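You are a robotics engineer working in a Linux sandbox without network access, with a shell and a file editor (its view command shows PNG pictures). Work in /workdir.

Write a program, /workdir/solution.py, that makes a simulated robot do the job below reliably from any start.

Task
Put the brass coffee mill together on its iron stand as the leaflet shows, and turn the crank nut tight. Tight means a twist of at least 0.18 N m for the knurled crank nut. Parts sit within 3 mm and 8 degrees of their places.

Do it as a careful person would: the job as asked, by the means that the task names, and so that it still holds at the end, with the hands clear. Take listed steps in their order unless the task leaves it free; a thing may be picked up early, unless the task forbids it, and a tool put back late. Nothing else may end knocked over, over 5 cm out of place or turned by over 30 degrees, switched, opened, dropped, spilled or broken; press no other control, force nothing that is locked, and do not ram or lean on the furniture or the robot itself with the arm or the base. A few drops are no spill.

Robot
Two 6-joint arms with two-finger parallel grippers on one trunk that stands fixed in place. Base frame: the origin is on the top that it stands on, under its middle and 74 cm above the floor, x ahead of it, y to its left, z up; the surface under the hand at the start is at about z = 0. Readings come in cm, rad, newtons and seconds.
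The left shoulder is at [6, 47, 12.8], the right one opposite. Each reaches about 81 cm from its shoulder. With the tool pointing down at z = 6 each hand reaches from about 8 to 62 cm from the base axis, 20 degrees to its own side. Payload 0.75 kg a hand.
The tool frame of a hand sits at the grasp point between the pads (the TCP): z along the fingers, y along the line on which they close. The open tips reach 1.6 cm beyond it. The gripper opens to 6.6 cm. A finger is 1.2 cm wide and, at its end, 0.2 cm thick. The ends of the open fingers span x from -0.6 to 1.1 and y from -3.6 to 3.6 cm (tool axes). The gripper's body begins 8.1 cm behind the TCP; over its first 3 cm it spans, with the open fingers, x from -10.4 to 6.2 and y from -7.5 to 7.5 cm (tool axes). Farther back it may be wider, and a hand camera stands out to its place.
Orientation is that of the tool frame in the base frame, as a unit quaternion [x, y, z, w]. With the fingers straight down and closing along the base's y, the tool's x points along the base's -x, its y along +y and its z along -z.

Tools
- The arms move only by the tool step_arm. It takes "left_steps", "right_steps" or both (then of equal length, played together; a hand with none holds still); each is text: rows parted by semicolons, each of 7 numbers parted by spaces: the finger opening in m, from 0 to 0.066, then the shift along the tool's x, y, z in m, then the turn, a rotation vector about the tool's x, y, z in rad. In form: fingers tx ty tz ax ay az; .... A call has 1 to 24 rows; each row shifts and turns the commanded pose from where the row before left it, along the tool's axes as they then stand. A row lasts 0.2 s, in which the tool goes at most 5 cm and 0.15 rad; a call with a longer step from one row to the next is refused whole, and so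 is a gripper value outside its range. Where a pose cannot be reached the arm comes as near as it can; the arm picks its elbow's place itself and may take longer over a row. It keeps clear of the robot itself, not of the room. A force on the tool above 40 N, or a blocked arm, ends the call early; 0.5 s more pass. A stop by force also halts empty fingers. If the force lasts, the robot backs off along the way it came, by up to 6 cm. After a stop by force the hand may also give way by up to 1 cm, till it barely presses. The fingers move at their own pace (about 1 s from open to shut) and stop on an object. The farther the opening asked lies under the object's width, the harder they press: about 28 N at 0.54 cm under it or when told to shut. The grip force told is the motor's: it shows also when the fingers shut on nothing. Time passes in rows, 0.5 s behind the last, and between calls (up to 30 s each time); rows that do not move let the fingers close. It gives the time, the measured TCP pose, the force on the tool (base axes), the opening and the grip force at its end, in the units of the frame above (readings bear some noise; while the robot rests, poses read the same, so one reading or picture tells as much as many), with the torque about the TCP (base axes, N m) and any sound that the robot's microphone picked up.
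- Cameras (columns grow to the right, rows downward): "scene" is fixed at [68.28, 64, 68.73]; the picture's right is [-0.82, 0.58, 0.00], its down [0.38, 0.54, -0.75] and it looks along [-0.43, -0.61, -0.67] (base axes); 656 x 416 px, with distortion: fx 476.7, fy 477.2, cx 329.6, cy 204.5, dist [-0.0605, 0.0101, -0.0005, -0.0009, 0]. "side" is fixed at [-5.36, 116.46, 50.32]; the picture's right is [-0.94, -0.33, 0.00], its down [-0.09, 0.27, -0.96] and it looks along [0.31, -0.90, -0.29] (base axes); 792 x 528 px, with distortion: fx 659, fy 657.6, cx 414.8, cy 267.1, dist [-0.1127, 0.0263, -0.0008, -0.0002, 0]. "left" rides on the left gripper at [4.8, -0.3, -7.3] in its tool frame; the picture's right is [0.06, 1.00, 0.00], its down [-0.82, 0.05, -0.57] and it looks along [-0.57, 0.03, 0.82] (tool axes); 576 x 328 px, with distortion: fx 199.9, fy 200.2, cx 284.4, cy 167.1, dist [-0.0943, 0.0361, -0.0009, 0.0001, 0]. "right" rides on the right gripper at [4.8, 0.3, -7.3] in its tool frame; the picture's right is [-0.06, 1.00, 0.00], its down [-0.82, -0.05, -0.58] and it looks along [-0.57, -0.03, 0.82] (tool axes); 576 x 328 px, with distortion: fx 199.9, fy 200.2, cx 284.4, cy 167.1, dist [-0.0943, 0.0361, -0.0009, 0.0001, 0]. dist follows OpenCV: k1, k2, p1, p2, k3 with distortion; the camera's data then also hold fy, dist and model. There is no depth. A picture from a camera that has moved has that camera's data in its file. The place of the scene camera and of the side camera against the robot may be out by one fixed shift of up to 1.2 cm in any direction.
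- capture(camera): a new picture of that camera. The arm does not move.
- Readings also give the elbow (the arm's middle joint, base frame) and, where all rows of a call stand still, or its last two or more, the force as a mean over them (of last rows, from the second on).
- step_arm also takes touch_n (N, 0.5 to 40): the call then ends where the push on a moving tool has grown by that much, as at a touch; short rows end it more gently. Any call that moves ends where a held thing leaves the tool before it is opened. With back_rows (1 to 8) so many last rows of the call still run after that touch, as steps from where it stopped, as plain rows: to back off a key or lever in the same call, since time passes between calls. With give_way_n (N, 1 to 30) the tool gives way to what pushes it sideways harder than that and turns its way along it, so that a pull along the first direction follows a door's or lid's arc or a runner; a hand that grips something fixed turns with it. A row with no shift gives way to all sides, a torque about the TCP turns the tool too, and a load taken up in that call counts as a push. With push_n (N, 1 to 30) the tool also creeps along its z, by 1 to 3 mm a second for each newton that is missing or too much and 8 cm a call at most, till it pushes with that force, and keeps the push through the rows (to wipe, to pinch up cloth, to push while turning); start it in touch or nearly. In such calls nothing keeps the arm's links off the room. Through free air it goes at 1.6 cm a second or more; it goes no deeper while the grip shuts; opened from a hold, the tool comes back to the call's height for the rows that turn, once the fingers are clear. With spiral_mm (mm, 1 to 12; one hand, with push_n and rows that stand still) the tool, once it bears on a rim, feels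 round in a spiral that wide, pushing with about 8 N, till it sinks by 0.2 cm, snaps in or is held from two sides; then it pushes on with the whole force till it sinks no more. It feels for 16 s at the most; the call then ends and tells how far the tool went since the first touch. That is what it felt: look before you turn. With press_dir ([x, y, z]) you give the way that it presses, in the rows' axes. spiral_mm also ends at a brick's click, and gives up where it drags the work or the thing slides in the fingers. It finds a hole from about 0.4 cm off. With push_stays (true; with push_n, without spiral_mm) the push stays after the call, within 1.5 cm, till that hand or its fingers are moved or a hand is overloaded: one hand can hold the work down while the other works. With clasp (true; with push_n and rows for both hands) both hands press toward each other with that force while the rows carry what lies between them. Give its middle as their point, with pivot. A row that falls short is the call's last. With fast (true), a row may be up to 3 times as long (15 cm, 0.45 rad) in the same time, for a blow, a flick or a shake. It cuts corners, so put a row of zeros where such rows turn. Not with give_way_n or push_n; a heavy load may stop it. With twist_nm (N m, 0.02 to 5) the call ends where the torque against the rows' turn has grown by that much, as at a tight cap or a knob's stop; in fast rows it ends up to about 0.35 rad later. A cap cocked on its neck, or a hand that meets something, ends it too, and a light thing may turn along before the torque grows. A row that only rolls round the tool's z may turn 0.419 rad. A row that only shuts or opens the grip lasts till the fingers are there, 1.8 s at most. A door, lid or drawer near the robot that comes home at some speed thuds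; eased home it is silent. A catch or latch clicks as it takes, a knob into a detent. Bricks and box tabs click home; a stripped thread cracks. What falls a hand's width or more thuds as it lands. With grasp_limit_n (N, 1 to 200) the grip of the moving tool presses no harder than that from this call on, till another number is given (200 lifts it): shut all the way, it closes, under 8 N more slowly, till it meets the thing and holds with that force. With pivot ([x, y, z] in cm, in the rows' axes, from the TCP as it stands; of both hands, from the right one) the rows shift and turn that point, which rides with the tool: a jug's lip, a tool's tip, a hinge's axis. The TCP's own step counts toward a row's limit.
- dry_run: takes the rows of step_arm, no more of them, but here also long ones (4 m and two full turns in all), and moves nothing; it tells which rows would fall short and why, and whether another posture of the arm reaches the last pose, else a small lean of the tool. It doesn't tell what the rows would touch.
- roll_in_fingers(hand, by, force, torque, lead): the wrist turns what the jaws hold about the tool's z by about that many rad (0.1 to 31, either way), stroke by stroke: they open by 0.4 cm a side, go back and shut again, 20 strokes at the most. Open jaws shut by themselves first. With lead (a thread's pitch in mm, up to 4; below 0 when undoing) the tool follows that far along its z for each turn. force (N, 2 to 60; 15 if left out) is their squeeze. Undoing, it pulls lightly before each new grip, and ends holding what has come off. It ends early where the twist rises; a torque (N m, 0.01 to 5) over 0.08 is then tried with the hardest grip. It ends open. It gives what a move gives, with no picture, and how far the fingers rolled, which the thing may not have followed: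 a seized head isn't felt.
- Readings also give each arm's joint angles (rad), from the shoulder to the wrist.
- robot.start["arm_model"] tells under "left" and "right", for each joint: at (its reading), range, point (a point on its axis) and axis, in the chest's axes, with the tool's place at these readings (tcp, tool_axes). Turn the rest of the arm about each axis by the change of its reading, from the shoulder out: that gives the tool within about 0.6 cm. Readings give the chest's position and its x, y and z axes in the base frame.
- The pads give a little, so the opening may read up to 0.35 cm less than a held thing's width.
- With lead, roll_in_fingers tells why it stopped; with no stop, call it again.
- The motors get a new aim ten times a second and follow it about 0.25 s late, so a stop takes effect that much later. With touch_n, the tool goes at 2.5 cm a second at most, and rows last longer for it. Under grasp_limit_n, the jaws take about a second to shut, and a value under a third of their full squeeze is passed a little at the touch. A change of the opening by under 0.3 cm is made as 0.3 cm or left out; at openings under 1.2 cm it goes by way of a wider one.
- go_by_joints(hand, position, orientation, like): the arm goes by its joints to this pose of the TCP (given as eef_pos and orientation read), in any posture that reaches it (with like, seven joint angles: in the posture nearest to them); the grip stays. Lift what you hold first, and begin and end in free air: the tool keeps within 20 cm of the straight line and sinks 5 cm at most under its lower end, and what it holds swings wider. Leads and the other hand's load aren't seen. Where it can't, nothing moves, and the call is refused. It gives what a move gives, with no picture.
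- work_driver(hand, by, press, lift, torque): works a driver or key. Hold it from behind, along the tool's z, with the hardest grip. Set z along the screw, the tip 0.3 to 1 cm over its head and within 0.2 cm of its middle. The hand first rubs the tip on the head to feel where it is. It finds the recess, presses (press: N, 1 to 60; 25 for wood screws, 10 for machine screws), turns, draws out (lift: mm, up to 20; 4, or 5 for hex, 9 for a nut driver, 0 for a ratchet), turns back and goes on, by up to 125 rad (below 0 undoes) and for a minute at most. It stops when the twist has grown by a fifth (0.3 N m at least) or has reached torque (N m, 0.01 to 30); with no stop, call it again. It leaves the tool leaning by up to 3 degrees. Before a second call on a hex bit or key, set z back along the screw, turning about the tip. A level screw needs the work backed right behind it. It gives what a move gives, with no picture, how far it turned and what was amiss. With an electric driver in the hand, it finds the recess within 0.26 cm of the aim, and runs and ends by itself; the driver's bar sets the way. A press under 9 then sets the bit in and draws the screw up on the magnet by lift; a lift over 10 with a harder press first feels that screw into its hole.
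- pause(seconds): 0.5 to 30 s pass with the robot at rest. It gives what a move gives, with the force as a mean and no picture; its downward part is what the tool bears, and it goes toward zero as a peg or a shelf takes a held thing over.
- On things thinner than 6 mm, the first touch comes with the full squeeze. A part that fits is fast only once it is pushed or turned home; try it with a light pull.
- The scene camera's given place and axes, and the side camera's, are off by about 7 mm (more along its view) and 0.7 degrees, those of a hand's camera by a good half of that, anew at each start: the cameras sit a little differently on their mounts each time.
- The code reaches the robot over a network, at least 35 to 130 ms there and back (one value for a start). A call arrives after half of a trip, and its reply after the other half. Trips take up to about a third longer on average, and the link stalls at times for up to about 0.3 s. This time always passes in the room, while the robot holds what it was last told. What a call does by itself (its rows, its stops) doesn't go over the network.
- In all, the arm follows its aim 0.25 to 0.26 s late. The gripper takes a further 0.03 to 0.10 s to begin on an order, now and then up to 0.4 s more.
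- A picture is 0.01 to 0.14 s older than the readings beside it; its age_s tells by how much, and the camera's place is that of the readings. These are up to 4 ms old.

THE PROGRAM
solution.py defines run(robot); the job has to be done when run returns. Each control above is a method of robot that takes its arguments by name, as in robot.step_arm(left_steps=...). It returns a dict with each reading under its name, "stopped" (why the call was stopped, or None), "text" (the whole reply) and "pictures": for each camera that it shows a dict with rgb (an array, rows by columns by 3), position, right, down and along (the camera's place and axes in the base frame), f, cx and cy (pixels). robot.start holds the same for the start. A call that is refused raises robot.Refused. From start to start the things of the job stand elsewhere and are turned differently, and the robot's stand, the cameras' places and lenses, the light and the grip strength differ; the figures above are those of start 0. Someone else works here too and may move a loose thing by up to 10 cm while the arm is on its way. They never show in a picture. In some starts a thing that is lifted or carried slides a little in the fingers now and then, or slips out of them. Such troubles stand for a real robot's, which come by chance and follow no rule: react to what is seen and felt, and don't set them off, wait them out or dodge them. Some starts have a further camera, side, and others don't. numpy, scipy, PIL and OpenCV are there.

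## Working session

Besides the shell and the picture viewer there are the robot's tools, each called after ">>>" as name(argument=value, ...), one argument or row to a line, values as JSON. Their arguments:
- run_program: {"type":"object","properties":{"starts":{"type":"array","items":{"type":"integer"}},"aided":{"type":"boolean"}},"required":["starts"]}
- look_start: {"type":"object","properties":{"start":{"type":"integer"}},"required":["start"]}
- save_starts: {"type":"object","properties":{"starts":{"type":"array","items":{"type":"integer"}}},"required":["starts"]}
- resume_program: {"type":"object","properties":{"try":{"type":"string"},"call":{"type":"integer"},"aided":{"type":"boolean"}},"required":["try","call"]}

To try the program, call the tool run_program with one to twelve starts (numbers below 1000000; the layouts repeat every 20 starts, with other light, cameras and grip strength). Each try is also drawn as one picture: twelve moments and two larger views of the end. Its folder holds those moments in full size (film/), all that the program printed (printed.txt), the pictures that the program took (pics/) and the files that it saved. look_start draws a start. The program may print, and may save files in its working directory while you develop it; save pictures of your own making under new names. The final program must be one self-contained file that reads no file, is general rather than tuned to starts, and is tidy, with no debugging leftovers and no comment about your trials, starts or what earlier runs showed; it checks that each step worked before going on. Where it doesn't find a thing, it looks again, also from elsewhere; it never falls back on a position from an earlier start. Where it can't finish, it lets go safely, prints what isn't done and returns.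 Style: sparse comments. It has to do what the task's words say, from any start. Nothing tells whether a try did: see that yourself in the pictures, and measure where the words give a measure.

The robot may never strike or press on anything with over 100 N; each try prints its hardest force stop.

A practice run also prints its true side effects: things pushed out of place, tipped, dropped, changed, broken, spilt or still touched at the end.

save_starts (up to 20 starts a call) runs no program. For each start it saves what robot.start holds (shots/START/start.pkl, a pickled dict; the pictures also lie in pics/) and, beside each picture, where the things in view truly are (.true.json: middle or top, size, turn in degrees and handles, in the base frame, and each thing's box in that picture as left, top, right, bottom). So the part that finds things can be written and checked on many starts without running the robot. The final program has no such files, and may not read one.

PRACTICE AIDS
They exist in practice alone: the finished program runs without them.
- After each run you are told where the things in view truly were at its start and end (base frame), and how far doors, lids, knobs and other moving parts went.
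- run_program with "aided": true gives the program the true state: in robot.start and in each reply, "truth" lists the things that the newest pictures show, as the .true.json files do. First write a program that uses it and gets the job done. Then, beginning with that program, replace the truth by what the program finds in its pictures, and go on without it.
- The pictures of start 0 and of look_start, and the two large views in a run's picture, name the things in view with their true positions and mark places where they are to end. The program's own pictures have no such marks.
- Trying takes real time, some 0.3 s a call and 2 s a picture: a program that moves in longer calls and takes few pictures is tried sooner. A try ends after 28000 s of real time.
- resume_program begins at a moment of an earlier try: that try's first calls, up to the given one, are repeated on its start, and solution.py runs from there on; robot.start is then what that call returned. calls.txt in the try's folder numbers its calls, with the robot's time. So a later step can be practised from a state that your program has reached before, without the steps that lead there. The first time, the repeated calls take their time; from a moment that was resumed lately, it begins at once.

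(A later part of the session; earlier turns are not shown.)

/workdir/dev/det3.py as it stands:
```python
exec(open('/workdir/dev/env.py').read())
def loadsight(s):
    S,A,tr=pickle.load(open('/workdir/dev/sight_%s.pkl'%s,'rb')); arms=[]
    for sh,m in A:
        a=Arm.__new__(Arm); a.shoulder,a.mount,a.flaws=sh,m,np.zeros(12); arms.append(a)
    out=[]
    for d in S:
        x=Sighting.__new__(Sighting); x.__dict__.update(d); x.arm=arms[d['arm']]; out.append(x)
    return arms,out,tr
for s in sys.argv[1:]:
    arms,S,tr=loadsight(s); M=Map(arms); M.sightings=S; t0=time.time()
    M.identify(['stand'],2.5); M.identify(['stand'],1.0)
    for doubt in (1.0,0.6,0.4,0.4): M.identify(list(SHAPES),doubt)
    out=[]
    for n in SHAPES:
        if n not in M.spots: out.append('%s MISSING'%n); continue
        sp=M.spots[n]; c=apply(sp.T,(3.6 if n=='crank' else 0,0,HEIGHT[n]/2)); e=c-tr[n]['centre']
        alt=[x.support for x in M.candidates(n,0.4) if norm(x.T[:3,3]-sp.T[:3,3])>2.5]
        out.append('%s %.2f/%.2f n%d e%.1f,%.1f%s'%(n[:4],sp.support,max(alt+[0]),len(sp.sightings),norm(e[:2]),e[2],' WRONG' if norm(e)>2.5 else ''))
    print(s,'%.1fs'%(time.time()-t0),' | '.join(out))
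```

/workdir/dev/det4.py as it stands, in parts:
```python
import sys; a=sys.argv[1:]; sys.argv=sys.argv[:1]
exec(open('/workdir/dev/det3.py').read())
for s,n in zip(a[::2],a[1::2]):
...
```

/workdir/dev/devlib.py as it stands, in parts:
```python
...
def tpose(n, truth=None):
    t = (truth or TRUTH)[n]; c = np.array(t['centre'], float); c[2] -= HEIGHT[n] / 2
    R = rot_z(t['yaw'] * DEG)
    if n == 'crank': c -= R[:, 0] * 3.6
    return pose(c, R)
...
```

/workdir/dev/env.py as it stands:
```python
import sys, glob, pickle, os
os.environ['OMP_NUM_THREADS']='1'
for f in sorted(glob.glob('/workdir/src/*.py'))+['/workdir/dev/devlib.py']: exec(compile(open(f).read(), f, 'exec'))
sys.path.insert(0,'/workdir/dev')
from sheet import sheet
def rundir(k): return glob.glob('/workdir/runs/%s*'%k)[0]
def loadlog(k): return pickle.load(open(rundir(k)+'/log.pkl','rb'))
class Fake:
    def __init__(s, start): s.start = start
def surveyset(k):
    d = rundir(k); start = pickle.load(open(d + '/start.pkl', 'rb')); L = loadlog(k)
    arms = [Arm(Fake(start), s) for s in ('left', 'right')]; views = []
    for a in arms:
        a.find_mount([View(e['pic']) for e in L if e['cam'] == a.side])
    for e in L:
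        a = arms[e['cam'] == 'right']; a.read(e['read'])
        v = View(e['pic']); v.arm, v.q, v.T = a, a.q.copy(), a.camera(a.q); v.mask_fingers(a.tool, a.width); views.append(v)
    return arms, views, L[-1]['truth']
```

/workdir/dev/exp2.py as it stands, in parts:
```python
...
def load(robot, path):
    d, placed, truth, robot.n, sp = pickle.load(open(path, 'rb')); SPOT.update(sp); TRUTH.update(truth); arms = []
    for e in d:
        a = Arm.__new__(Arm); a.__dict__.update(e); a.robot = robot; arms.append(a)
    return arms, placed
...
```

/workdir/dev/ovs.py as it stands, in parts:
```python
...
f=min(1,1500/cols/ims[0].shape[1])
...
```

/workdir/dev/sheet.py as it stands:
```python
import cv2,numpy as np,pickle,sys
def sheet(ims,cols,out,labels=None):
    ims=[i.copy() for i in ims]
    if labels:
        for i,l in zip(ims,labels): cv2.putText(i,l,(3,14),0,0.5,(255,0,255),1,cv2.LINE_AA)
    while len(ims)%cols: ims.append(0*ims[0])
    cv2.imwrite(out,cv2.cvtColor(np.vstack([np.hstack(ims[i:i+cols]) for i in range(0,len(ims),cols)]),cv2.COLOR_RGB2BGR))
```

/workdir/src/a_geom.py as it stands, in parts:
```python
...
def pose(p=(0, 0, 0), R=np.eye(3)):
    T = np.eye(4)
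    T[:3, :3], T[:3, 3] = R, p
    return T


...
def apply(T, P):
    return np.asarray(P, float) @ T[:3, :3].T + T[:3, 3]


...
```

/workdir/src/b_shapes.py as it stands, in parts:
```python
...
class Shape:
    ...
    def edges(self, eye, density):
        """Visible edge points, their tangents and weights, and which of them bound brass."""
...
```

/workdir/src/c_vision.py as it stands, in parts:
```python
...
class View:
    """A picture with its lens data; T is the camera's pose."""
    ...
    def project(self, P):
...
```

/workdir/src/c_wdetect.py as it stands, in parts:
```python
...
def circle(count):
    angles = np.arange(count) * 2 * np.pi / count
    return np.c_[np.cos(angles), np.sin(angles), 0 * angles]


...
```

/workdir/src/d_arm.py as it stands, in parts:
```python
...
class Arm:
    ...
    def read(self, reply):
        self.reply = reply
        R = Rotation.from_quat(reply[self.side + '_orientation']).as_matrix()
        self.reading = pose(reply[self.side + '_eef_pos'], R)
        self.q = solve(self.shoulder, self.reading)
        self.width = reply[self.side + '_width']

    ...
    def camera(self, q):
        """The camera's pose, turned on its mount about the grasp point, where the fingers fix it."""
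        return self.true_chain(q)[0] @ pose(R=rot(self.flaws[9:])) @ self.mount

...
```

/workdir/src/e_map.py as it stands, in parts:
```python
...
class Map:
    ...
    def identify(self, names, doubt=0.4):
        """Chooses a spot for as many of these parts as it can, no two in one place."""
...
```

>>> run_program(
  starts=[3],
  aided=true,
)

```text
start 3: the program ran to its end; ended at 284 s after 278 calls; force stops 0; side effects: none; picture: runs/013_start3/film.png
truly, at the start (base frame, cm): iron mill stand middle [29.0, -3.0, 3.0], turned -90.0 degrees; brass grounds cup middle [21.7, 12.3, 3.6], turned -41.0 degrees; brass burr housing middle [24.0, 20.0, 2.5], turned -90.0 degrees; steel burr spindle middle [39.0, -16.0, 8.4], turned -90.0 degrees; steel ring burr middle [18.7, -8.8, 2.4], turned -43.0 degrees; engraved hopper barrel middle [42.4, -3.8, 4.7], turned -88.0 degrees; spoked spindle bearing middle [37.4, 20.6, 2.6], turned -54.0 degrees; domed mill cover middle [24.0, -26.0, 2.1], turned -90.0 degrees; brass mill crank middle [38.6, -24.5, 2.9], turned 0.0 degrees; knurled crank nut middle [34.1, -11.7, 2.1], turned -105.0 degrees; white prep board middle [32.0, -3.0, 1.3], turned -90.0 degrees; coffee mill leaflet middle [58.3, -4.5, 13.3], turned -90.0 degrees; olive soap middle [39.0, -46.0, 1.4], turned -90.0 degrees; oblong dish middle [31.0, -46.0, 1.0], turned -90.0 degrees
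truly, at the end (base frame, cm): iron mill stand middle [29.0, -3.0, 3.0], turned -90.0 degrees; brass grounds cup middle [29.1, -3.0, 5.0], turned -36.0 degrees; brass burr housing middle [29.0, -3.0, 7.9], turned -96.0 degrees; steel burr spindle middle [29.1, -3.0, 13.6], turned -61.0 degrees; steel ring burr middle [29.0, -3.0, 9.4], turned -47.0 degrees; engraved hopper barrel middle [8.6, 0.2, 2.5], turned -92.0 degrees; spoked spindle bearing middle [37.4, 20.6, 2.6], turned -54.0 degrees; domed mill cover middle [24.0, -26.0, 2.1], turned -90.0 degrees; brass mill crank middle [38.6, -24.5, 2.9], turned 0.0 degrees; knurled crank nut middle [34.1, -11.7, 2.1], turned -105.0 degrees; oblong dish middle [31.0, -46.0, 1.0], turned -90.0 degrees; olive soap middle [39.0, -46.0, 1.4], turned -90.0 degrees; white prep board middle [32.0, -3.0, 1.3], turned -90.0 degrees
25.0 z[9.9, 19.9] spindle c[26.2, -3.9, 13.7] tilt 23 yaw -65.0 z[6.8, 20.6]
 look [ 0.99 -0.9 ] 10.15 true [-0.11 -0.12 11.4 ] tilt 1.9 0.7 0.22 0.17 barrel c[28.9, -3.0, 14.9] tilt 54 yaw -126.0 z[9.9, 19.9] spindle c[26.3, -4.1, 13.7] tilt 23 yaw -64.0 z[6.8, 20.5]
 look [ 1.08 -0.96] 10.44 true [-0.02 -0.19 11.4 ] tilt 1.6 0.8 0.20 0.21 barrel c[29.0, -3.1, 14.9] tilt 56 yaw -126.0 z[9.9, 19.8] spindle c[26.4, -4.2, 13.7] tilt 22 yaw -64.0 z[6.8, 20.5]
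     lower [ 0.12 -0.16 -0.13] lag [-11.51  30.95  28.46  -8.62   4.64   6.15] F [3.0, -2.8, 9.4] 4.9
     lower [ 0.07 -0.07 -0.26] lag [-12.79  32.81  30.54  -9.29   5.93  -4.14] F [2.7, -4.6, 10.3] 4.9
     lower [-0.24  0.52 -1.16] lag [-12.58  31.5   19.78 -10.49  -4.76  -2.22] F [1.4, 3.9, 7.1] 4.9
     lower [-0.12  0.11 -1.31] lag [-12.26  33.96  12.07  -8.94  -1.84   0.28] F [2.0, -0.2, 8.1] 4.9
     lower [ 0.02  0.   -1.41] lag [-12.27  35.47  11.96  -6.65  -1.52   5.33] F [2.8, 0.0, 8.7] 4.9
     lower [ 0.1  -0.09 -1.49] lag [-12.39  35.94  15.26 -12.93  -0.37   7.86] F [1.9, 0.9, 8.5] 4.9
     lower [ 0.13 -0.21 -1.64] lag [-11.96  37.95  12.82 -15.63  12.75   8.32] F [3.2, -3.5, 11.6] 4.9
     lower [ 0.04  0.08 -1.78] lag [-13.97  41.27  15.32 -12.69  10.69   3.94] F [2.2, 0.0, 10.6] 4.9
     lower [ 0.03  0.05 -1.87] lag [-15.82  41.94  19.61  -9.37   0.05   5.95] F [1.5, 1.6, 10.5] 4.9
     lower [ 0.07 -0.06 -1.94] lag [-15.51  39.59  29.42 -12.42  -8.35   8.86] F [1.6, 1.5, 12.0] 4.9
     lower [ 0.13 -0.16 -2.06] lag [-16.62  42.86  25.35 -11.57   4.4    6.23] F [4.7, -2.5, 13.3] 4.9
     lower [ 0.19 -0.01 -2.21] lag [-18.71  47.34  21.56 -14.49  16.13   9.68] F [4.6, -3.6, 14.1] 4.9
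     lower [ 0.2  -0.   -2.26] lag [-21.12  49.49  24.84 -15.92  11.12   6.26] F [2.5, 2.5, 13.5] 4.9
     lower [ 0.18 -0.01 -2.28] lag [-21.37  49.8   32.81 -22.75   4.71   5.58] F [5.3, -1.8, 16.1] 4.9
 look [ 1.84 -1.1 ] 7.71 true [-0.    0.18 10.  ] tilt 2.1 1.2 0.11 0.18 barrel c[29.1, -2.9, 13.5] tilt 88 yaw -151.0 z[9.8, 17.3] spindle c[25.8, -4.6, 13.5] tilt 28 yaw -63.0 z[6.8, 20.3]
 released barrel c[26.5, -2.9, 14.6] tilt 77 yaw -107.0 z[10.8, 18.3]
['stand c[29.0, -3.0, 3.0] tilt 0 yaw -90.0 z[1.2, 4.8]', 'cup c[29.1, -3.0, 5.0] tilt 0 yaw -36.0 z[2.6, 7.4]', 'housing c[29.0, -3.0, 7.9] tilt 0 yaw -96.0 z[6.6, 9.2]', 'spindle c[29.1, -3.0, 13.6] tilt 0 yaw -61.0 z[6.8, 20.5]', 'ring c[29.0, -3.0, 9.4] tilt 0 yaw -47.0 z[8.2, 10.6]', 'barrel c[8.6, 0.2, 2.5] tilt 90 yaw -92.0 z[-0.7, 5.6]']
```

```bash
cd /workdir && grep -v "     lower" runs/013_start3/printed.txt | cut -c1-260 | head -90; ls runs/013_start3 | head -80 | tr '\n' ' '
```

```text
stand 0.92 [ 0.95 -0.33 -0.  ]
cup 0.92 [ 1.14 -0.07  0.  ]
housing 0.62 [ 1.2  -0.17 -0.  ]
spindle 0.88 [ 0.85 -0.51  0.05]
ring 1.09 [ 0.8  -0.17 -0.03]
barrel 1.07 [ 0.98 -0.51 -0.  ]
bearing 0.99 [ 1.27 -0.3   0.01]
cover 0.74 [ 0.58 -0.38 -0.05]
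crank 1.01 [ 0.59 -0.52 -0.05]
nut 0.42 [ 1.15 -0.16 -0.47]
CHECKPOINT cup 24
pick cup [ 0.03 -0.    0.05] 0.70 cup c[21.7, 12.3, 3.6] tilt 0 yaw -41.0 z[1.2, 6.0]
pick cup [ 0.01 -0.   -0.  ] 0.72 cup c[21.7, 12.3, 3.6] tilt 0 yaw -41.0 z[1.2, 6.0]
 settle 0.09082659093510059
 width 4.98 32.3
 held [0.03 0.06 0.05] 0.72 [22.91 12.21  1.24] 0.4 cup c[21.8, 12.3, 3.6] tilt 0 yaw -41.0 z[1.2, 6.0]
 held [-0.01 -0.01 -0.  ] 0.74 [22.91 12.39  4.97] 0.8 cup c[21.8, 12.5, 7.3] tilt 1 yaw -41.0 z[4.9, 9.8]
 look [ 0.31 -0.09] 5.63 true [ 0.3  -0.11  5.6 ] tilt 0.1 0.3 0.71 0.68 cup c[29.3, -3.1, 8.0] tilt 1 yaw -41.0 z[5.6, 10.4] 
 look [0.03 0.05] 5.47 true [ 0.09 -0.01  5.5 ] tilt 0.2 0.3 0.70 0.68 cup c[29.1, -3.0, 7.9] tilt 1 yaw -41.0 z[5.4, 10.3] 
 look [ 0.04 -0.04] 2.64 true [ 0.09 -0.    2.6 ] tilt 0.3 0.3 0.61 0.66 cup c[29.1, -3.0, 5.0] tilt 1 yaw -41.0 z[2.6, 7.5] 
 released cup c[29.1, -3.0, 5.0] tilt 0 yaw -41.0 z[2.6, 7.4]
['stand c[29.0, -3.0, 3.0] tilt 0 yaw -90.0 z[1.2, 4.8]', 'cup c[29.1, -3.0, 5.0] tilt 0 yaw -41.0 z[2.6, 7.4]']
CHECKPOINT housing 65
pick housing [0.02 0.08 0.11] 0.68 housing c[24.0, 20.0, 2.5] tilt 0 yaw -90.0 z[1.2, 3.8]
pick housing [ 0.02  0.04 -0.02] 0.72 housing c[24.0, 20.0, 2.5] tilt 0 yaw -90.0 z[1.2, 3.8]
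 settle 0.1295453281508876
 width 5.05 33.2
 held [-0.08 -0.04 -0.08] 0.69 [25.36 19.92  1.31] 0.4 housing c[24.1, 20.0, 2.5] tilt 0 yaw -90.0 z[1.2, 3.8]
 held [-0.01 -0.    0.01] 0.70 [25.68 19.79  5.17] 1.0 housing c[24.5, 20.0, 6.4] tilt 1 yaw -90.0 z[5.0, 7.7]
 look [-0.13 -0.08] 8.23 true [-0.1  -0.09  8.2 ] tilt 0.5 0.3 0.70 0.66 housing c[28.9, -3.1, 9.5] tilt 1 yaw -100.0 z[8.2, 10.8] 
 look [0.   0.04] 7.86 true [0.11 0.02 7.8 ] tilt 1.2 0.3 0.69 0.66 housing c[29.1, -3.0, 9.1] tilt 1 yaw -100.0 z[7.8, 10.5] 
 look [-0.05  0.02] 8.06 true [ 0.01 -0.01  8.  ] tilt 0.6 0.3 0.71 0.67 housing c[29.0, -3.0, 9.3] tilt 1 yaw -100.0 z[8.0, 10.7] 
 look [ 0.03 -0.22] 6.62 true [ 0.01 -0.2   6.6 ] tilt 0.6 0.5 0.69 0.66 housing c[29.0, -3.2, 7.9] tilt 0 yaw -100.0 z[6.6, 9.2] 
 released housing c[29.0, -3.2, 7.9] tilt 0 yaw -100.0 z[6.6, 9.2]
['stand c[29.0, -3.0, 3.0] tilt 0 yaw -90.0 z[1.2, 4.8]', 'cup c[29.0, -3.1, 5.0] tilt 0 yaw -40.0 z[2.6, 7.4]', 'housing c[29.0, -3.2, 7.9] tilt 0 yaw -100.0 z[6.6, 9.2]']
CHECKPOINT spindle 112
pick spindle [0.04 0.02 0.06] 0.73 spindle c[39.0, -16.0, 8.4] tilt 0 yaw -90.0 z[1.6, 15.3]
pick spindle [-0.05 -0.06 -0.  ] 0.70 spindle c[39.0, -16.0, 8.4] tilt 0 yaw -90.0 z[1.6, 15.3]
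 settle 0.07674279960123971
 width 0.91 32.7
 held [-0.03 -0.08  0.03] 0.75 [ 39.91 -16.53   1.63] 0.5 spindle c[39.0, -16.0, 8.4] tilt 0 yaw -90.0 z[1.6, 15.3]
 held [-0.17 -0.01  0.11] 0.73 [ 39.92 -16.43   5.34] 1.2 spindle c[38.9, -16.1, 12.2] tilt 1 yaw -89.0 z[5.3, 19.1]
 look [0.42 0.39] 8.54 true [0.37 0.05 8.65] tilt 1.4 1.0 0.67 0.70 spindle c[29.3, -3.1, 15.5] tilt 0 yaw -70.0 z[8.6, 22.3] 
 look [0.02 0.36] 8.27 true [-0.08  0.05  8.35] tilt 0.5 1.2 0.66 0.71 spindle c[28.9, -3.0, 15.2] tilt 1 yaw -69.0 z[8.4, 22.1] 
 look [0.26 0.39] 6.66 true [0.08 0.29 6.85] tilt 2.2 0.5 0.58 0.73 spindle c[28.9, -2.9, 13.7] tilt 1 yaw -69.0 z[6.8, 20.5] 
 released spindle c[28.9, -3.0, 13.6] tilt 0 yaw -69.0 z[6.8, 20.5]
['stand c[29.0, -3.0, 3.0] tilt 0 yaw -90.0 z[1.2, 4.8]', 'cup c[28.9, -3.0, 5.0] tilt 0 yaw -40.0 z[2.6, 7.4]', 'housing c[28.9, -3.0, 7.9] tilt 0 yaw -100.0 z[6.6, 9.2]', 'spindle c[28.9, -3.0, 13.6] tilt 0 yaw -69.0 z[6.8, 20.5]']
CHECKPOINT ring 146
pick ring [ 0.07 -0.01  0.16] 0.80 ring c[18.7, -8.8, 2.4] tilt 0 yaw -43.0 z[1.2, 3.6]
pick ring [-0.02  0.03  0.04] 0.76 ring c[18.7, -8.8, 2.4] tilt 0 yaw -43.0 z[1.2, 3.6]
 settle 0.03517357031131933
 width 4.29 32.6
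 held [-0.05 -0.03  0.  ] 0.68 [19.66 -9.    1.35] 0.2 ring c[18.8, -8.8, 2.4] tilt 0 yaw -43.0 z[1.2, 3.6]
 held [-0.01  0.    0.02] 0.72 [19.74 -9.12  5.04] 0.2 ring c[18.9, -9.0, 6.1] tilt 0 yaw -43.0 z[4.9, 7.3]
 look [-0.21  0.29] 21.86 true [-0.4  0.2 21.8] tilt 0.2 0.2 0.75 0.78 ring c[28.6, -2.8, 23.0] tilt 0 yaw -51.0 z[21.8, 24.3] spindle c[28.9, -3.0, 13.6] tilt 0 yaw -69.0 z[6.8, 20.5]
 look [0.32 0.05] 9.85 true [ 0.2 -0.   9.9] tilt 0.1 0.4 0.70 0.71 ring c[29.2, -3.0, 11.1] tilt 0 yaw -53.0 z[9.9, 12.3] spindle c[28.9, -3.0, 13.6] tilt 0 yaw -69.0 z[6.8, 20.5]
 look [ 0.09 -0.02] 9.49 true [-0.02 -0.1   9.5 ] tilt 0.8 0.4 0.71 0.71 ring c[29.0, -3.1, 10.7] tilt 1 yaw -53.0 z[9.5, 11.9] spindle c[28.9, -3.0, 13.6] tilt 0 yaw -69.0 z[6.8, 20.5]
 look [0.13 0.04] 8.19 true [ 0.1  -0.01  8.2 ] tilt 0.3 0.6 0.61 0.69 ring c[29.1, -3.0, 9.4] tilt 0 yaw -52.0 z[8.2, 10.6] spindle c[29.1, -2.9, 13.6] tilt 0 yaw -68.0 z[6.8, 20.5]
 released ring c[29.1, -3.0, 9.4] tilt 0 yaw -52.0 z[8.2, 10.6]
['stand c[29.0, -3.0, 3.0] tilt 0 yaw -90.0 z[1.2, 4.8]', 'cup c[29.0, -3.0, 5.0] tilt 0 yaw -40.0 z[2.6, 7.4]', 'housing c[29.1, -3.0, 7.9] tilt 0 yaw -99.0 z[6.6, 9.2]', 'spindle c[29.1, -3.0, 13.6] tilt 0 yaw -68.0 z[6.8, 20.5]', 'ring c[29.1, -3.0, 9.4] ti
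CHECKPOINT barrel 194
pick barrel [0.   0.19 0.26] 0.72 barrel c[42.4, -3.8, 4.7] tilt 0 yaw -88.0 z[1.2, 8.2]
pick barrel [ 0.    0.01 -0.02] 0.74 barrel c[42.4, -3.8, 4.7] tilt 0 yaw -88.0 z[1.2, 8.2]
 settle 0.18051439671956868
 width 5.02 33.1
 held [0.26 0.21 0.16] 0.67 [43.48 -4.01  1.47] 0.2 barrel c[42.5, -3.7, 4.7] tilt 0 yaw -88.0 z[1.2, 8.2]
 held [0.   0.01 0.  ] 0.68 [43.38 -3.95  5.01] 0.5 barrel c[42.4, -3.6, 8.3] tilt 1 yaw -88.0 z[4.7, 11.8]
 look [-0.38  1.58] 21.39 true [-0.21  0.55 20.  ] tilt 0.8 0.3 0.71 0.30 barrel c[28.8, -2.5, 23.5] tilt 3 yaw -99.0 z[19.8, 27.1] spindle c[27.7, -3.3, 13.7] tilt 13 yaw -68.0 z[6.7, 20.7]
 look [-0.07  0.53] 11.68 true [-0.4   0.97 12.01] tilt 4.4 0.4 0.28 0.20 barrel c[28.6, -2.3, 15.5] tilt 33 yaw -107.0 z[10.6, 20.4] spindle c[26.1, -3.7, 13.8] tilt 24 yaw -70.0 z[6.9, 20.7]
 look [ 0.33 -0.25] 10.87 true [-0.3   0.69 11.61] tilt 3.5 0.4 0.22 0.16 barrel c[28.6, -2.5, 15.1] tilt 44 yaw -119.0 z[10.1, 20.1] spindle c[26.1, -3.8, 13.7] tilt 23 yaw -68.0 z[6.8, 20.5]
 look [ 0.28 -1.26] 10.66 true [-0.09  0.08 11.4 ] tilt 2.4 0.5 0.20 0.16 barrel c[29.0, -2.8, 14.9] tilt 53 yaw -125.0 z[9.9, 19.9] spindle c[26.2, -3.9, 13.7] tilt 23 yaw -65.0 z[6.8, 20.6]
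 look [ 0.99 -0.9 ] 10.15 true [-0.11 -0.12 11.4 ] tilt 1.9 0.7 0.22 0.17 barrel c[28.9, -3.0, 14.9] tilt 54 yaw -126.0 z[9.9, 19.9] spindle c[26.3, -4.1, 13.7] tilt 23 yaw -64.0 z[6.8, 20.5]
 look [ 1.08 -0.96] 10.44 true [-0.02 -0.19 11.4 ] tilt 1.6 0.8 0.20 0.21 barrel c[29.0, -3.1, 14.9] tilt 56 yaw -126.0 z[9.9, 19.8] spindle c[26.4, -4.2, 13.7] tilt 22 yaw -64.0 z[6.8, 20.5]
 look [ 1.84 -1.1 ] 7.71 true [-0.    0.18 10.  ] tilt 2.1 1.2 0.11 0.18 barrel c[29.1, -2.9, 13.5] tilt 88 yaw -151.0 z[9.8, 17.3] spindle c[25.8, -4.6, 13.5] tilt 28 yaw -63.0 z[6.8, 20.3]
 released barrel c[26.5, -2.9, 14.6] tilt 77 yaw -107.0 z[10.8, 18.3]
['stand c[29.0, -3.0, 3.0] tilt 0 yaw -90.0 z[1.2, 4.8]', 'cup c[29.1, -3.0, 5.0] tilt 0 yaw -36.0 z[2.6, 7.4]', 'housing c[29.0, -3.0, 7.9] tilt 0 yaw -96.0 z[6.6, 9.2]', 'spindle c[29.1, -3.0, 13.6] tilt 0 yaw -61.0 z[6.8, 20.5]', 'ring c[29.0, -3.0, 9.4] ti
calls.txt film film.png log.pkl ov_011.jpg ov_012.jpg ov_013.jpg ov_014.jpg ov_015.jpg ov_016.jpg ov_017.jpg ov_018.jpg ov_019.jpg ov_020.jpg ov_021.jpg ov_022.jpg ov_023.jpg ov_024.jpg ov_025.jpg ov_026.jpg ov_027.jpg ov_028.jpg ov_029.jpg ov_030.jpg ov_031.jpg ov_032.jpg ov_033.jpg ov_034.jpg ov_035.jpg ov_036.jpg ov_037.jpg ov_038.jpg ov_039.jpg ov_040.jpg ov_041.jpg ov_042.jpg ov_043.jpg ov_044.jpg ov_045.jpg ov_046.jpg ov_047.jpg ov_048.jpg ov_049.jpg ov_050.jpg ov_051.jpg ov_052.jpg ov_053.jpg ov_054.jpg ov_055.jpg ov_056.jpg ov_057.jpg ov_058.jpg ov_059.jpg ov_060.jpg ov_061.jpg pics printed.txt solution.py state_barrel.pkl state_cup.pkl state_housing.pkl state_ring.pkl state_spindle.pkl 
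```

```bash
cd /workdir && cat > dev/z2.py <<'E'
exec(open('/workdir/dev/env.py').read())
L=loadlog('013')
for i,e in enumerate(L):
    if 'fits' in e and e['fits'] and ('barrel' in e['tag'] or 'hover ring' in e['tag']):
        n=e['tag'].split()[1]; print(i+1,e['tag'],e['cam'],[f[:3,3] for f in e['fits']],e['truth'][n]['centre'],e['read'][e['cam']+'_eef_pos'],e['read'][e['cam']+'_joint angles'])
E
python3 dev/z2.py; sed -n 200,215p runs/013_start3/calls.txt | cut -c1-200; cat dev/ovs.py; python3 dev/ovs.py 013 3 49 50 51 52 53 54
```

```text
43 hover ring right [array([29.62, -3.22, 21.99]), array([29.9 , -3.47,  1.33])] [28.6, -2.8, 23.0] [28.64, -3.26, 24.74] [1.08, 0.101, 0.0, 1.477, 0.037, 1.021, -0.047]
44 hover ring right [array([30.17, -3.4 , 10.05]), array([29.91, -3.46,  1.4 ])] [29.2, -3.0, 11.1] [29.26, -3.45, 12.77] [1.077, 0.183, 0.0, 1.775, 0.014, 0.642, -0.021]
45 hover ring right [array([29.96, -3.47,  9.68]), array([29.93, -3.44,  1.39])] [29.0, -3.1, 10.7] [29.09, -3.52, 12.41] [1.077, 0.185, 0.0, 1.782, 0.026, 0.639, -0.019]
46 hover ring right [array([30.1 , -3.37,  8.36]), array([29.92, -3.46,  1.38])] [29.1, -3.0, 9.4] [29.2, -3.42, 11.07] [1.079, 0.202, 0.0, 1.813, 0.016, 0.578, -0.019]
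49 pre barrel left [array([43.38, -4.12,  1.46])] [42.4, -3.8, 4.7] [43.32, -3.14, 11.52] [0.939, 0.724, 0.0, 0.899, -0.028, 1.096, 0.056]
50 pre barrel left [array([43.38, -4.11,  1.44])] [42.4, -3.8, 4.7] [42.71, -2.68, 8.12] [0.941, 0.721, 0.0, 1.018, -0.024, 0.997, 0.052]
51 held barrel left [array([43.48, -4.01,  1.47])] [42.5, -3.7, 4.7] [42.87, -2.72, 6.95] [0.941, 0.728, 0.0, 1.045, -0.03, 0.951, 0.052]
52 held barrel left [array([43.38, -3.95,  5.01])] [42.4, -3.6, 8.3] [42.84, -2.71, 10.5] [0.941, 0.709, 0.0, 0.96, -0.028, 1.063, 0.052]
53 hover barrel left [array([29.8 , -3.21, 21.6 ]), array([30.24, -4.69,  1.41])] [28.8, -2.5, 23.5] [29.65, -2.04, 27.19] [1.131, 0.415, 0.0, 0.897, -0.028, 1.424, 0.049]
54 hover barrel left [array([30.21, -3.13, 11.51]), array([30.36, -3.66,  1.02])] [28.6, -2.3, 15.5] [29.64, -2.15, 17.11] [1.133, 0.38, 0.0, 1.292, -0.033, 1.058, 0.051]
55 hover barrel left [array([30.55, -3.99, 10.73]), array([30.17, -3.71,  1.06])] [28.6, -2.5, 15.1] [29.81, -2.6, 16.28] [1.119, 0.363, 0.0, 1.365, 0.014, 0.937, 0.037]
56 hover barrel left [array([30.82, -4.54, 10.25]), array([30.51, -3.21,  0.79])] [29.0, -2.8, 14.9] [30.2, -3.01, 15.76] [1.101, 0.365, 0.0, 1.395, 0.066, 0.871, 0.009]
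57 hover barrel left [array([30.84, -4.71, 10.2 ]), array([29.9 , -3.71,  1.25])] [28.9, -3.0, 14.9] [30.15, -3.27, 15.72] [1.121, 0.377, 0.0, 1.37, 0.01, 0.89, 0.037]
58 hover barrel left [array([30.94, -4.69, 10.11]), array([29.96, -3.64,  0.87])] [29.0, -3.1, 14.9] [30.3, -3.36, 15.69] [1.124, 0.401, 0.0, 1.323, -0.01, 0.946, 0.051]
59 hover barrel left [array([30.96, -4.68,  7.81]), array([29.13, -3.44,  1.3 ])] [29.1, -2.9, 13.5] [30.41, -3.21, 13.32] [1.122, 0.414, 0.0, 1.382, -0.016, 0.874, 0.052]
200 218.6 s capture
201 219.4 s step_arm
202 220.2 s step_arm
203 221.0 s step_arm
204 221.8 s step_arm
205 222.5 s step_arm
206 223.3 s step_arm
207 224.1 s step_arm
208 225.7 s step_arm
209 225.8 s capture
210 227.4 s step_arm
211 227.5 s capture
212 229.9 s step_arm
213 231.3 s step_arm
214 231.3 s capture
215 232.2 s step_arm
import cv2,sys,glob
sys.path.insert(0,'/workdir/dev')
from sheet import sheet
d=glob.glob('/workdir/runs/%s*'%sys.argv[1])[0]
ids=[int(a) for a in sys.argv[3:]]; cols=int(sys.argv[2])
ims=[cv2.imread(d+'/ov_%03d.jpg'%i)[:,:,::-1] for i in ids]
f=min(1,1500/cols/ims[0].shape[1])
sheet([cv2.resize(i,None,fx=f,fy=f,interpolation=cv2.INTER_AREA) for i in ims],cols,'/workdir/pics/s.png',[str(i) for i in ids])
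```

View /workdir/pics/s.png

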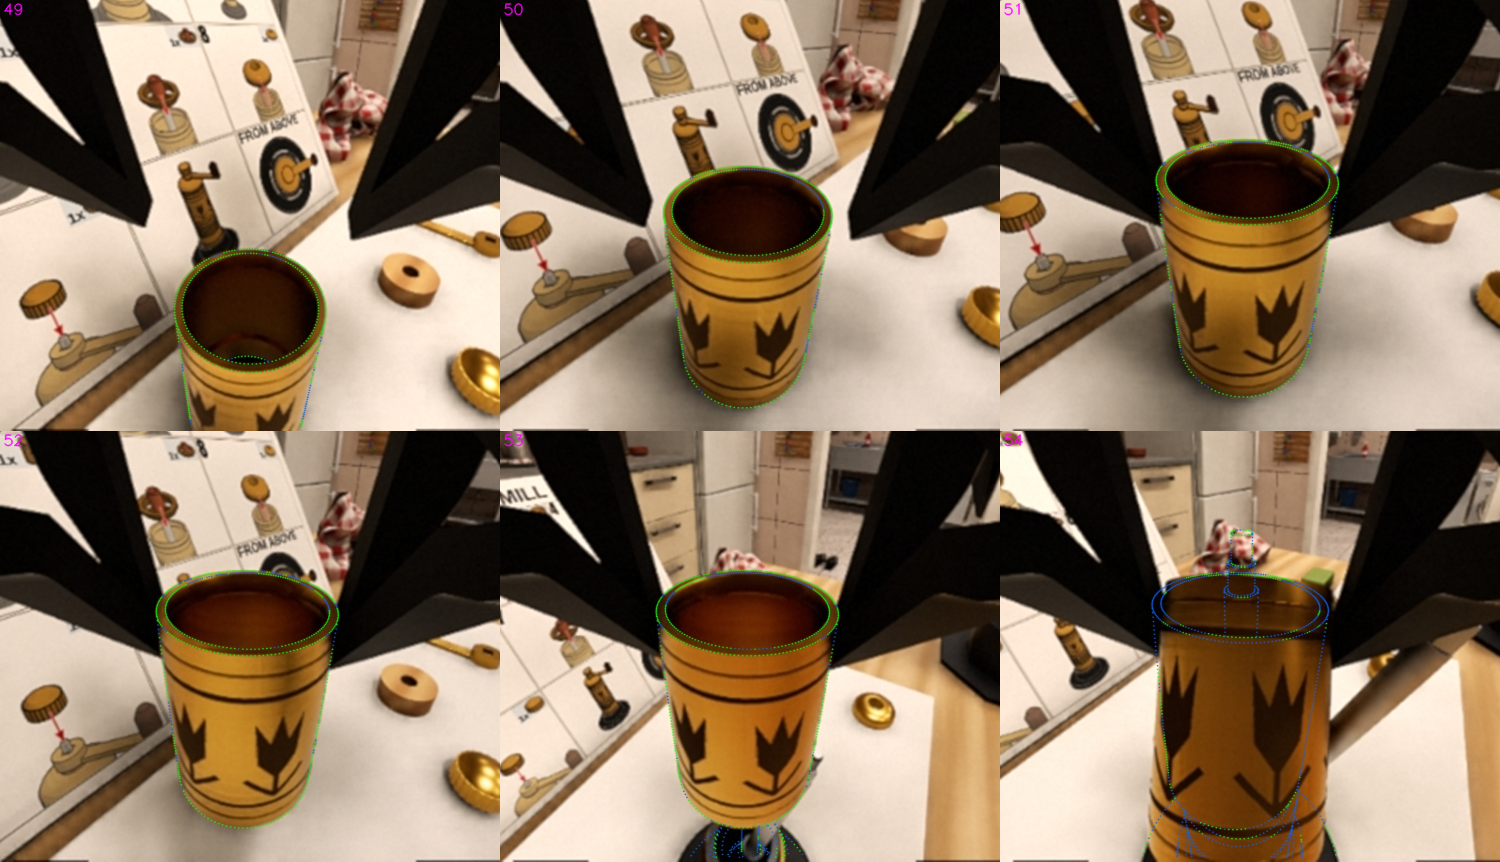

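```bash
cd /workdir && cat > dev/cal1.py <<'E'
import sys; sys.argv=sys.argv[:1]
exec(open('/workdir/dev/det3.py').read())
from scipy.optimize import least_squares
# run 013: close fits + survey sightings of start 3 (same flaws)
L=loadlog('013'); st=pickle.load(open(rundir('013')+'/state_cup.pkl','rb'))
arms=[]
for e in st[0]:
    a=Arm.__new__(Arm); a.__dict__.update(e); arms.append(a)
obs=[[],[]]
for i,e in enumerate(L[:53]):
    if not e.get('fits'): continue
    k=int(e['cam']=='right'); a=arms[k]; a.read(e['read']); n=e['tag'].split()[1]
    for f,m in zip(e['fits'],(n,'stand')):
        if i==52 and m=='stand': continue
        seen=inv(e['T'])@f; t=e['truth'][m]
        obs[k].append((a.q.copy(),apply(seen,(0,0,HEIGHT[m]/2)),seen[:3,2],np.array(t['centre']),t['tilt'],'%d %s %s'%(i+1,e['tag'],m)))
A,S,tr=loadsight(3); M=Map(A); M.sightings=S
M.identify(['stand'],2.5); M.identify(['stand'],1.0)
for doubt in (1.0,0.6,0.4,0.4): M.identify(list(SHAPES),doubt)
for n,sp in M.spots.items():
    if n=='crank': continue
    for s in sp.sightings: obs[A.index(s.arm)].append((s.q,apply(s.seen,(0,0,HEIGHT[n]/2)),s.seen[:3,2],np.array(tr[n]['centre']),tr[n]['tilt'],'survey %d %s'%(s.picture,n)))
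for k in (0,1):
    a=arms[k]; f0=a.flaws.copy()
    def res(x,raw=False):
        a.flaws=x[:12]; out=[]
        for q,c,ax,true,tl,tag in obs[k]:
            C=a.camera(q); out.append(np.r_[apply(C,c)-true-np.r_[x[12:14],0],(C[:3,:3]@ax)[:2]/DEG*(tl<0.5)])
        if raw: return out
        return np.r_[(np.array(out)/[.1,.1,.1,1.5,1.5]).ravel(),x[:12]/FLAW_SD,x[12:]/0.3]
    r0=res(np.r_[f0,0,0],True)
    x=least_squares(res,np.r_[f0,0,0],loss='soft_l1').x
    print(f0/DEG); print(x[:12]/DEG,x[12:])
    for o,r,r1 in zip(obs[k],res(x,True),r0):
        if 'survey' not in o[5] or 'stand' in o[5]: print('%-28s'%o[5],o[0][[0,1,2,4]],r1,r)
E
python3 dev/cal1.py
```

```text
[ 0.07 -0.23 -0.12 -1.35 -3.64  2.93 -0.2  -0.08 -0.07  0.17 -0.1   0.07]
[ 0.57  0.33 -0.37 -1.05 -2.86  2.81 -0.25 -0.59 -0.38  0.59 -0.52  0.05] [ 1.53 -0.04]
11 pre cup cup               [-1.12 -0.02  2.07  0.83] [ 1.14 -0.08  0.05 -0.45  0.  ] [ 0.02  0.01  0.02 -0.25 -0.02]
12 pre cup cup               [-1.12  0.02  2.13  0.71] [ 1.15 -0.09  0.05 -0.51 -0.22] [ 0.02  0.   -0.02 -0.29 -0.25]
13 held cup cup              [-1.12  0.06  2.15  0.66] [ 1.1  -0.1   0.04 -0.37 -0.2 ] [-0.04  0.   -0.05 -0.12 -0.24]
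14 held cup cup              [-1.12 -0.    2.08  0.81] [ 1.09 -0.14  0.07 -0.   -0.  ] [-0.02 -0.05  0.03 -0.   -0.  ]
15 hover cup cup             [-1.11  0.52  1.3   1.06] [ 1.   -0.15  0.11 -0.    0.  ] [ 0.01  0.07 -0.01  0.    0.  ]
15 hover cup stand           [-1.11  0.52  1.3   1.06] [ 1.   -0.16  0.09 -0.3  -0.06] [-0.    0.05 -0.04 -0.14 -0.03]
16 hover cup cup             [-1.12  0.51  1.31  1.05] [ 0.93 -0.14  0.03  0.    0.  ] [-0.07  0.07 -0.09  0.    0.  ]
16 hover cup stand           [-1.12  0.51  1.31  1.05] [ 1.   -0.2   0.06 -0.28 -0.03] [-0.01  0.01 -0.06 -0.12 -0.  ]
17 hover cup cup             [-1.12  0.54  1.36  0.96] [ 1.   -0.19  0.13  0.    0.  ] [ 0.01  0.02 -0.01  0.    0.  ]
17 hover cup stand           [-1.12  0.54  1.36  0.96] [ 1.05 -0.15  0.09 -0.33 -0.09] [ 0.05  0.05 -0.05 -0.16 -0.07]
20 pre housing housing       [-0.95 -0.17  2.3   0.73] [ 1.21 -0.1   0.11 -0.31  0.02] [ 0.03  0.03  0.1  -0.08  0.02]
21 pre housing housing       [-0.96 -0.11  2.35  0.63] [ 1.23 -0.06  0.09 -0.18 -0.22] [ 0.04  0.07  0.04  0.08 -0.23]
22 held housing housing      [-0.95 -0.06  2.38  0.54] [ 1.25 -0.08  0.11 -0.38 -0.01] [ 0.05  0.06  0.02 -0.09 -0.03]
23 held housing housing      [-0.95 -0.14  2.31  0.69] [ 1.15 -0.2   0.07 -0.    0.  ] [-0.02 -0.07  0.05 -0.    0.  ]
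24 hover housing housing     [-1.13  0.5   1.29  1.08] [ 0.99 -0.18  0.17  0.   -0.  ] [ 0.01  0.03  0.05  0.   -0.  ]
24 hover housing stand       [-1.13  0.5   1.29  1.08] [ 1.01 -0.17  0.13  0.09 -0.24] [ 0.01  0.04  0.02  0.25 -0.21]
25 hover housing housing     [-1.13  0.51  1.3   1.07] [ 0.91 -0.18  0.14 -0.   -0.  ] [-0.08  0.04  0.03 -0.   -0.  ]
25 hover housing stand       [-1.13  0.51  1.3   1.07] [ 1.01 -0.17  0.08  0.05 -0.33] [ 0.01  0.04 -0.03  0.21 -0.31]
26 hover housing housing     [-1.12  0.49  1.32  1.04] [ 0.92 -0.19  0.12 -0.    0.  ] [-0.06  0.01 -0.   -0.    0.  ]
26 hover housing stand       [-1.12  0.49  1.32  1.04] [ 0.97 -0.21  0.06  0.18 -0.18] [-0.03 -0.01 -0.06  0.34 -0.15]
27 hover housing housing     [-1.13  0.5   1.36  0.98] [ 1.01 -0.17  0.1  -0.58  0.  ] [ 0.02  0.03 -0.03 -0.42  0.03]
27 hover housing stand       [-1.13  0.5   1.36  0.98] [ 1.03 -0.15  0.08 -0.53  0.04] [ 0.03  0.05 -0.04 -0.37  0.07]
49 pre barrel barrel         [-0.94  0.72  0.9   1.09] [ 0.97 -0.33  0.26 -0.12 -0.07] [-0.03  0.04  0.1  -0.03  0.03]
50 pre barrel barrel         [-0.94  0.72  1.02  0.99] [ 0.96 -0.31  0.24 -0.27 -0.02] [-0.03  0.05  0.08 -0.17  0.07]
51 held barrel barrel        [-0.94  0.73  1.05  0.95] [ 0.97 -0.32  0.27 -0.15 -0.15] [-0.03  0.04  0.1  -0.04 -0.05]
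52 held barrel barrel        [-0.94  0.71  0.96  1.06] [ 0.98 -0.38  0.21  0.   -0.  ] [-0.01 -0.01  0.05  0.   -0.  ]
53 hover barrel barrel       [-1.13  0.41  0.9   1.42] [ 1.01 -0.76  1.6   0.   -0.  ] [ 0.03 -0.53  1.48  0.   -0.  ]
survey 4 stand               [-0.94 -0.42  2.09  1.09] [ 1.08 -0.62 -0.31 -0.15 -0.4 ] [ 0.05 -0.47 -0.19  0.01 -0.34]
survey 2 stand               [-1.01  0.18  1.37  1.6 ] [ 0.96 -0.38 -0.18 -0.48 -0.12] [-0.05 -0.11 -0.19 -0.27 -0.17]
survey 3 stand               [-1.29 -0.2   1.83  1.6 ] [ 1.18 -0.65 -0.34 -0.13 -0.4 ] [ 0.21 -0.37 -0.33  0.05 -0.54]
[-0.64 -0.16  0.1  -0.93 -1.01  1.4   0.01  0.07  0.15 -0.08  0.14  0.04]
[ 0.22  0.06  0.1  -0.9   0.06  1.57  0.18 -0.47 -0.24 -0.03 -0.75  0.04] [ 0.3  -0.01]
30 pre spindle spindle       [ 0.74 -0.01  2.03  0.62] [ 0.79 -0.56  0.11 -0.8  -0.6 ] [ 0.02 -0.04  0.03 -0.86 -0.77]
31 pre spindle spindle       [0.74 0.08 2.01 0.54] [ 0.83 -0.54  0.11 -0.1   0.08] [ 0.05 -0.03 -0.01 -0.16 -0.06]
32 held spindle spindle      [0.75 0.13 2.01 0.49] [ 0.96 -0.49  0.08  0.38  0.36] [ 0.17  0.01 -0.06  0.33  0.24]
33 held spindle spindle      [0.75 0.07 1.95 0.61] [ 0.9  -0.41 -0.01 -0.   -0.  ] [ 0.12  0.1  -0.12 -0.   -0.  ]
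34 hover spindle spindle     [1.07 0.18 1.68 0.8 ] [ 0.99 -0.29  0.04 -0.62 -1.22] [ 0.01  0.07 -0.07 -0.63 -1.4 ]
34 hover spindle stand       [1.07 0.18 1.68 0.8 ] [ 0.92 -0.55  0.16  0.27 -0.93] [-0.06 -0.16  0.05  0.27 -1.1 ]
35 hover spindle spindle     [1.08 0.19 1.66 0.83] [ 1.06 -0.31  0.09 -0.   -0.  ] [ 0.08  0.04 -0.02 -0.   -0.  ]
35 hover spindle stand       [1.08 0.19 1.66 0.83] [ 0.93 -0.51  0.16  0.24 -1.17] [-0.05 -0.13  0.05  0.24 -1.33]
36 hover spindle spindle     [1.08 0.21 1.69 0.78] [ 1.05 -0.31 -0.01 -0.   -0.  ] [ 0.06  0.03 -0.13 -0.   -0.  ]
36 hover spindle stand       [1.08 0.21 1.69 0.78] [ 0.9  -0.42  0.18 -0.5   0.06] [-0.08 -0.05  0.06 -0.51 -0.1 ]
39 pre ring ring             [ 1.24 -0.03  2.19  0.43] [ 0.87 -0.18  0.12 -0.08 -0.08] [-0.02  0.03  0.01 -0.07 -0.23]
40 pre ring ring             [1.23 0.02 2.25 0.33] [ 0.84 -0.16  0.16 -0.25 -0.25] [-0.06  0.03  0.02 -0.2  -0.38]
41 held ring ring            [1.24 0.07 2.28 0.25] [ 0.86 -0.2   0.15 -0.17 -0.11] [-0.04 -0.03 -0.03 -0.14 -0.21]
42 held ring ring            [ 1.23 -0.02  2.23  0.39] [ 0.83 -0.12  0.14 -0.23 -0.02] [-0.06  0.08  0.02 -0.2  -0.16]
43 hover ring ring           [1.08 0.1  1.48 1.02] [ 1.02 -0.42  0.19  0.22 -0.1 ] [ 0.03 -0.06  0.11  0.21 -0.32]
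43 hover ring stand          [1.08 0.1  1.48 1.02] [ 0.89 -0.47  0.13 -0.2  -0.11] [-0.08 -0.04  0.04 -0.21 -0.33]
44 hover ring ring           [1.08 0.18 1.78 0.64] [ 0.97 -0.4   0.15 -0.13  0.01] [-0.   -0.03  0.01 -0.14 -0.16]
44 hover ring stand          [1.08 0.18 1.78 0.64] [ 0.9  -0.46  0.2  -0.4   0.03] [-0.07 -0.06  0.06 -0.42 -0.15]
45 hover ring ring           [1.08 0.18 1.79 0.64] [ 0.98 -0.37  0.18  0.   -0.  ] [ 0.   -0.    0.05  0.   -0.  ]
45 hover ring stand          [1.08 0.18 1.79 0.64] [ 0.92 -0.44  0.19 -0.4  -0.06] [-0.06 -0.05  0.05 -0.41 -0.23]
46 hover ring ring           [1.08 0.2  1.81 0.58] [ 1.   -0.36  0.16  0.03  0.27] [0.02 0.   0.01 0.01 0.1 ]
46 hover ring stand          [1.08 0.2  1.81 0.58] [ 0.93 -0.45  0.18  0.41  0.41] [-0.04 -0.06  0.03  0.39  0.25]
survey 7 stand               [1.02 0.18 1.37 1.6 ] [ 0.92 -0.4   0.01 -0.08 -0.37] [-0.08 -0.15  0.03 -0.12 -0.34]
survey 9 stand               [ 0.95 -0.41  2.08  1.09] [ 0.96 -0.21 -0.14  0.18  0.32] [ 0.05  0.16 -0.01  0.08  0.15]
survey 8 stand               [ 1.28 -0.2   1.82  1.61] [ 1.04 -0.15 -0.08  0.08  0.2 ] [0.09 0.05 0.06 0.03 0.21]
```

```bash
cd /workdir && cat > dev/z2.py <<'E'
exec(open('/workdir/dev/env.py').read())
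L=loadlog('013')
for i,e in enumerate(L):
    if i in range(47,56):
        c=e['cam']; R=Rotation.from_quat(e['read'][c+'_orientation']).as_matrix(); T=pose(e['read'][c+'_eef_pos'],R)
        print(i+1,e['tag'],e['call'],(inv(T)@View(e['pic']).T)[:3,3],e['pic'].get('age_s'),e['read']['t'],e['read'][c+'_contact_force'],e['read'][c+'_elbow'], e['truth']['barrel'])
print(L[52]['pic'].keys())
E
python3 dev/z2.py; ls runs/013_start3/film runs/013_start3/pics | tail -30 | tr '\n' ' '; sed -n 205,225p runs/013_start3/calls.txt
```

```text
48 after ring 192 [ 4.79  0.34 -7.39] 0.034 207.8 [-2.5, -3.3, -3.6] [10.51, -38.69, 41.89] {'name': 'engraved hopper barrel', 'centre': [42.4, -3.8, 4.7], 'size': [5.1, 5.1, 7.0], 'yaw': -88.0, 'tilt': 0, 'foot_top_z': [1.2, 8.2]}
49 pre barrel 198 [ 4.81 -0.19 -7.39] 0.046 217.4 [1.0, -0.7, 2.0] [20.4, 27.4, 31.31] {'name': 'engraved hopper barrel', 'centre': [42.4, -3.8, 4.7], 'size': [5.1, 5.1, 7.0], 'yaw': -88.0, 'tilt': 0, 'foot_top_z': [1.2, 8.2]}
50 pre barrel 200 [ 4.81 -0.2  -7.37] 0.054 218.5 [6.1, -9.2, -1.0] [20.29, 27.4, 31.4] {'name': 'engraved hopper barrel', 'centre': [42.4, -3.8, 4.7], 'size': [5.1, 5.1, 7.0], 'yaw': -88.0, 'tilt': 0, 'foot_top_z': [1.2, 8.2]}
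51 held barrel 209 [ 4.78 -0.18 -7.43] 0.049 225.7 [1.0, -2.0, 0.5] [20.41, 27.29, 31.21] {'name': 'engraved hopper barrel', 'centre': [42.5, -3.7, 4.7], 'size': [5.1, 5.1, 7.0], 'yaw': -88.0, 'tilt': 0, 'foot_top_z': [1.2, 8.2]}
52 held barrel 211 [ 4.81 -0.21 -7.44] 0.047 227.4 [1.3, -1.7, -5.7] [20.22, 27.61, 31.71] {'name': 'engraved hopper barrel', 'centre': [42.4, -3.6, 8.3], 'size': [5.1, 5.1, 7.0], 'yaw': -88.0, 'tilt': 1, 'foot_top_z': [4.7, 11.8]}
53 hover barrel 214 [ 4.93 -0.22 -7.29] 0.025 231.3 [2.4, -6.0, -1.2] [13.49, 31.09, 37.8] {'name': 'engraved hopper barrel', 'centre': [28.8, -2.5, 23.5], 'size': [5.1, 5.1, 7.0], 'yaw': -99.0, 'tilt': 3, 'foot_top_z': [19.8, 27.1]}
54 hover barrel 223 [ 4.79 -0.22 -7.4 ] 0.032 240.1 [-0.1, 1.9, 2.6] [13.11, 31.9, 38.4] {'name': 'engraved hopper barrel', 'centre': [28.6, -2.3, 15.5], 'size': [5.1, 5.1, 7.0], 'yaw': -107.0, 'tilt': 33, 'foot_top_z': [10.6, 20.4]}
55 hover barrel 231 [ 4.82 -0.23 -7.41] 0.045 245.9 [3.8, 0.7, 5.3] [13.11, 32.41, 38.69] {'name': 'engraved hopper barrel', 'centre': [28.6, -2.5, 15.1], 'size': [5.1, 5.1, 7.0], 'yaw': -119.0, 'tilt': 44, 'foot_top_z': [10.1, 20.1]}
56 hover barrel 239 [ 4.82 -0.2  -7.42] 0.032 251.7 [2.0, -0.6, 6.7] [13.41, 32.5, 38.71] {'name': 'engraved hopper barrel', 'centre': [29.0, -2.8, 14.9], 'size': [5.1, 5.1, 7.0], 'yaw': -125.0, 'tilt': 53, 'foot_top_z': [9.9, 19.9]}
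dict_keys(['position', 'right', 'down', 'along', 'f', 'cx', 'cy', 'fy', 'dist', 'model', 'age_s', 'rgb'])
214_right.json 214_right.png 217_right.json 217_right.png 224_left.json 224_left.png 226_left.json 226_left.png 236_left.json 236_left.png 238_left.json 238_left.png 241_left.json 241_left.png 251_left.json 251_left.png 259_left.json 259_left.png 268_left.json 268_left.png 275_left.json 275_left.png 279_left.json 279_left.png 302_left.json 302_left.png 304_left.json 304_left.png 307_left.json 307_left.png 205 222.5 s step_arm
206 223.3 s step_arm
207 224.1 s step_arm
208 225.7 s step_arm
209 225.8 s capture
210 227.4 s step_arm
211 227.5 s capture
212 229.9 s step_arm
213 231.3 s step_arm
214 231.3 s capture
215 232.2 s step_arm
216 233.0 s step_arm
217 234.0 s step_arm
218 234.7 s step_arm
219 235.6 s step_arm
220 236.4 s step_arm
221 237.1 s step_arm
222 240.1 s step_arm
223 240.2 s capture
224 241.3 s step_arm
225 242.0 s step_arm
```

```bash
cd /workdir && cat > dev/z2.py <<'E'
exec(open('/workdir/dev/env.py').read())
L=loadlog('013'); ims=[]
for i in (51,52,53):
    e=L[i]; v=View(e['pic']); v.T=e['T']
    im=cv2.resize(v.img.astype(np.uint8),None,fx=2.5,fy=2.5,interpolation=cv2.INTER_CUBIC)
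    for n in ('cover','nut','stand','crank'):
        T=pose((0.9,-0.35,0))@tpose(n,e['truth']); P=apply(T,SHAPES[n].edges(apply(inv(T),v.T[:3,3]),100)[0])
        for u,w in v.project(P): cv2.circle(im,(int(u*2.5+1),int(w*2.5+1)),1,(0,255,0),-1)
    ims.append(im[::-1,::-1])
cv2.imwrite('/workdir/pics/s.png',np.vstack(ims[:2])[...,::-1])
E
python3 dev/z2.py
```

```text
(no output)
```

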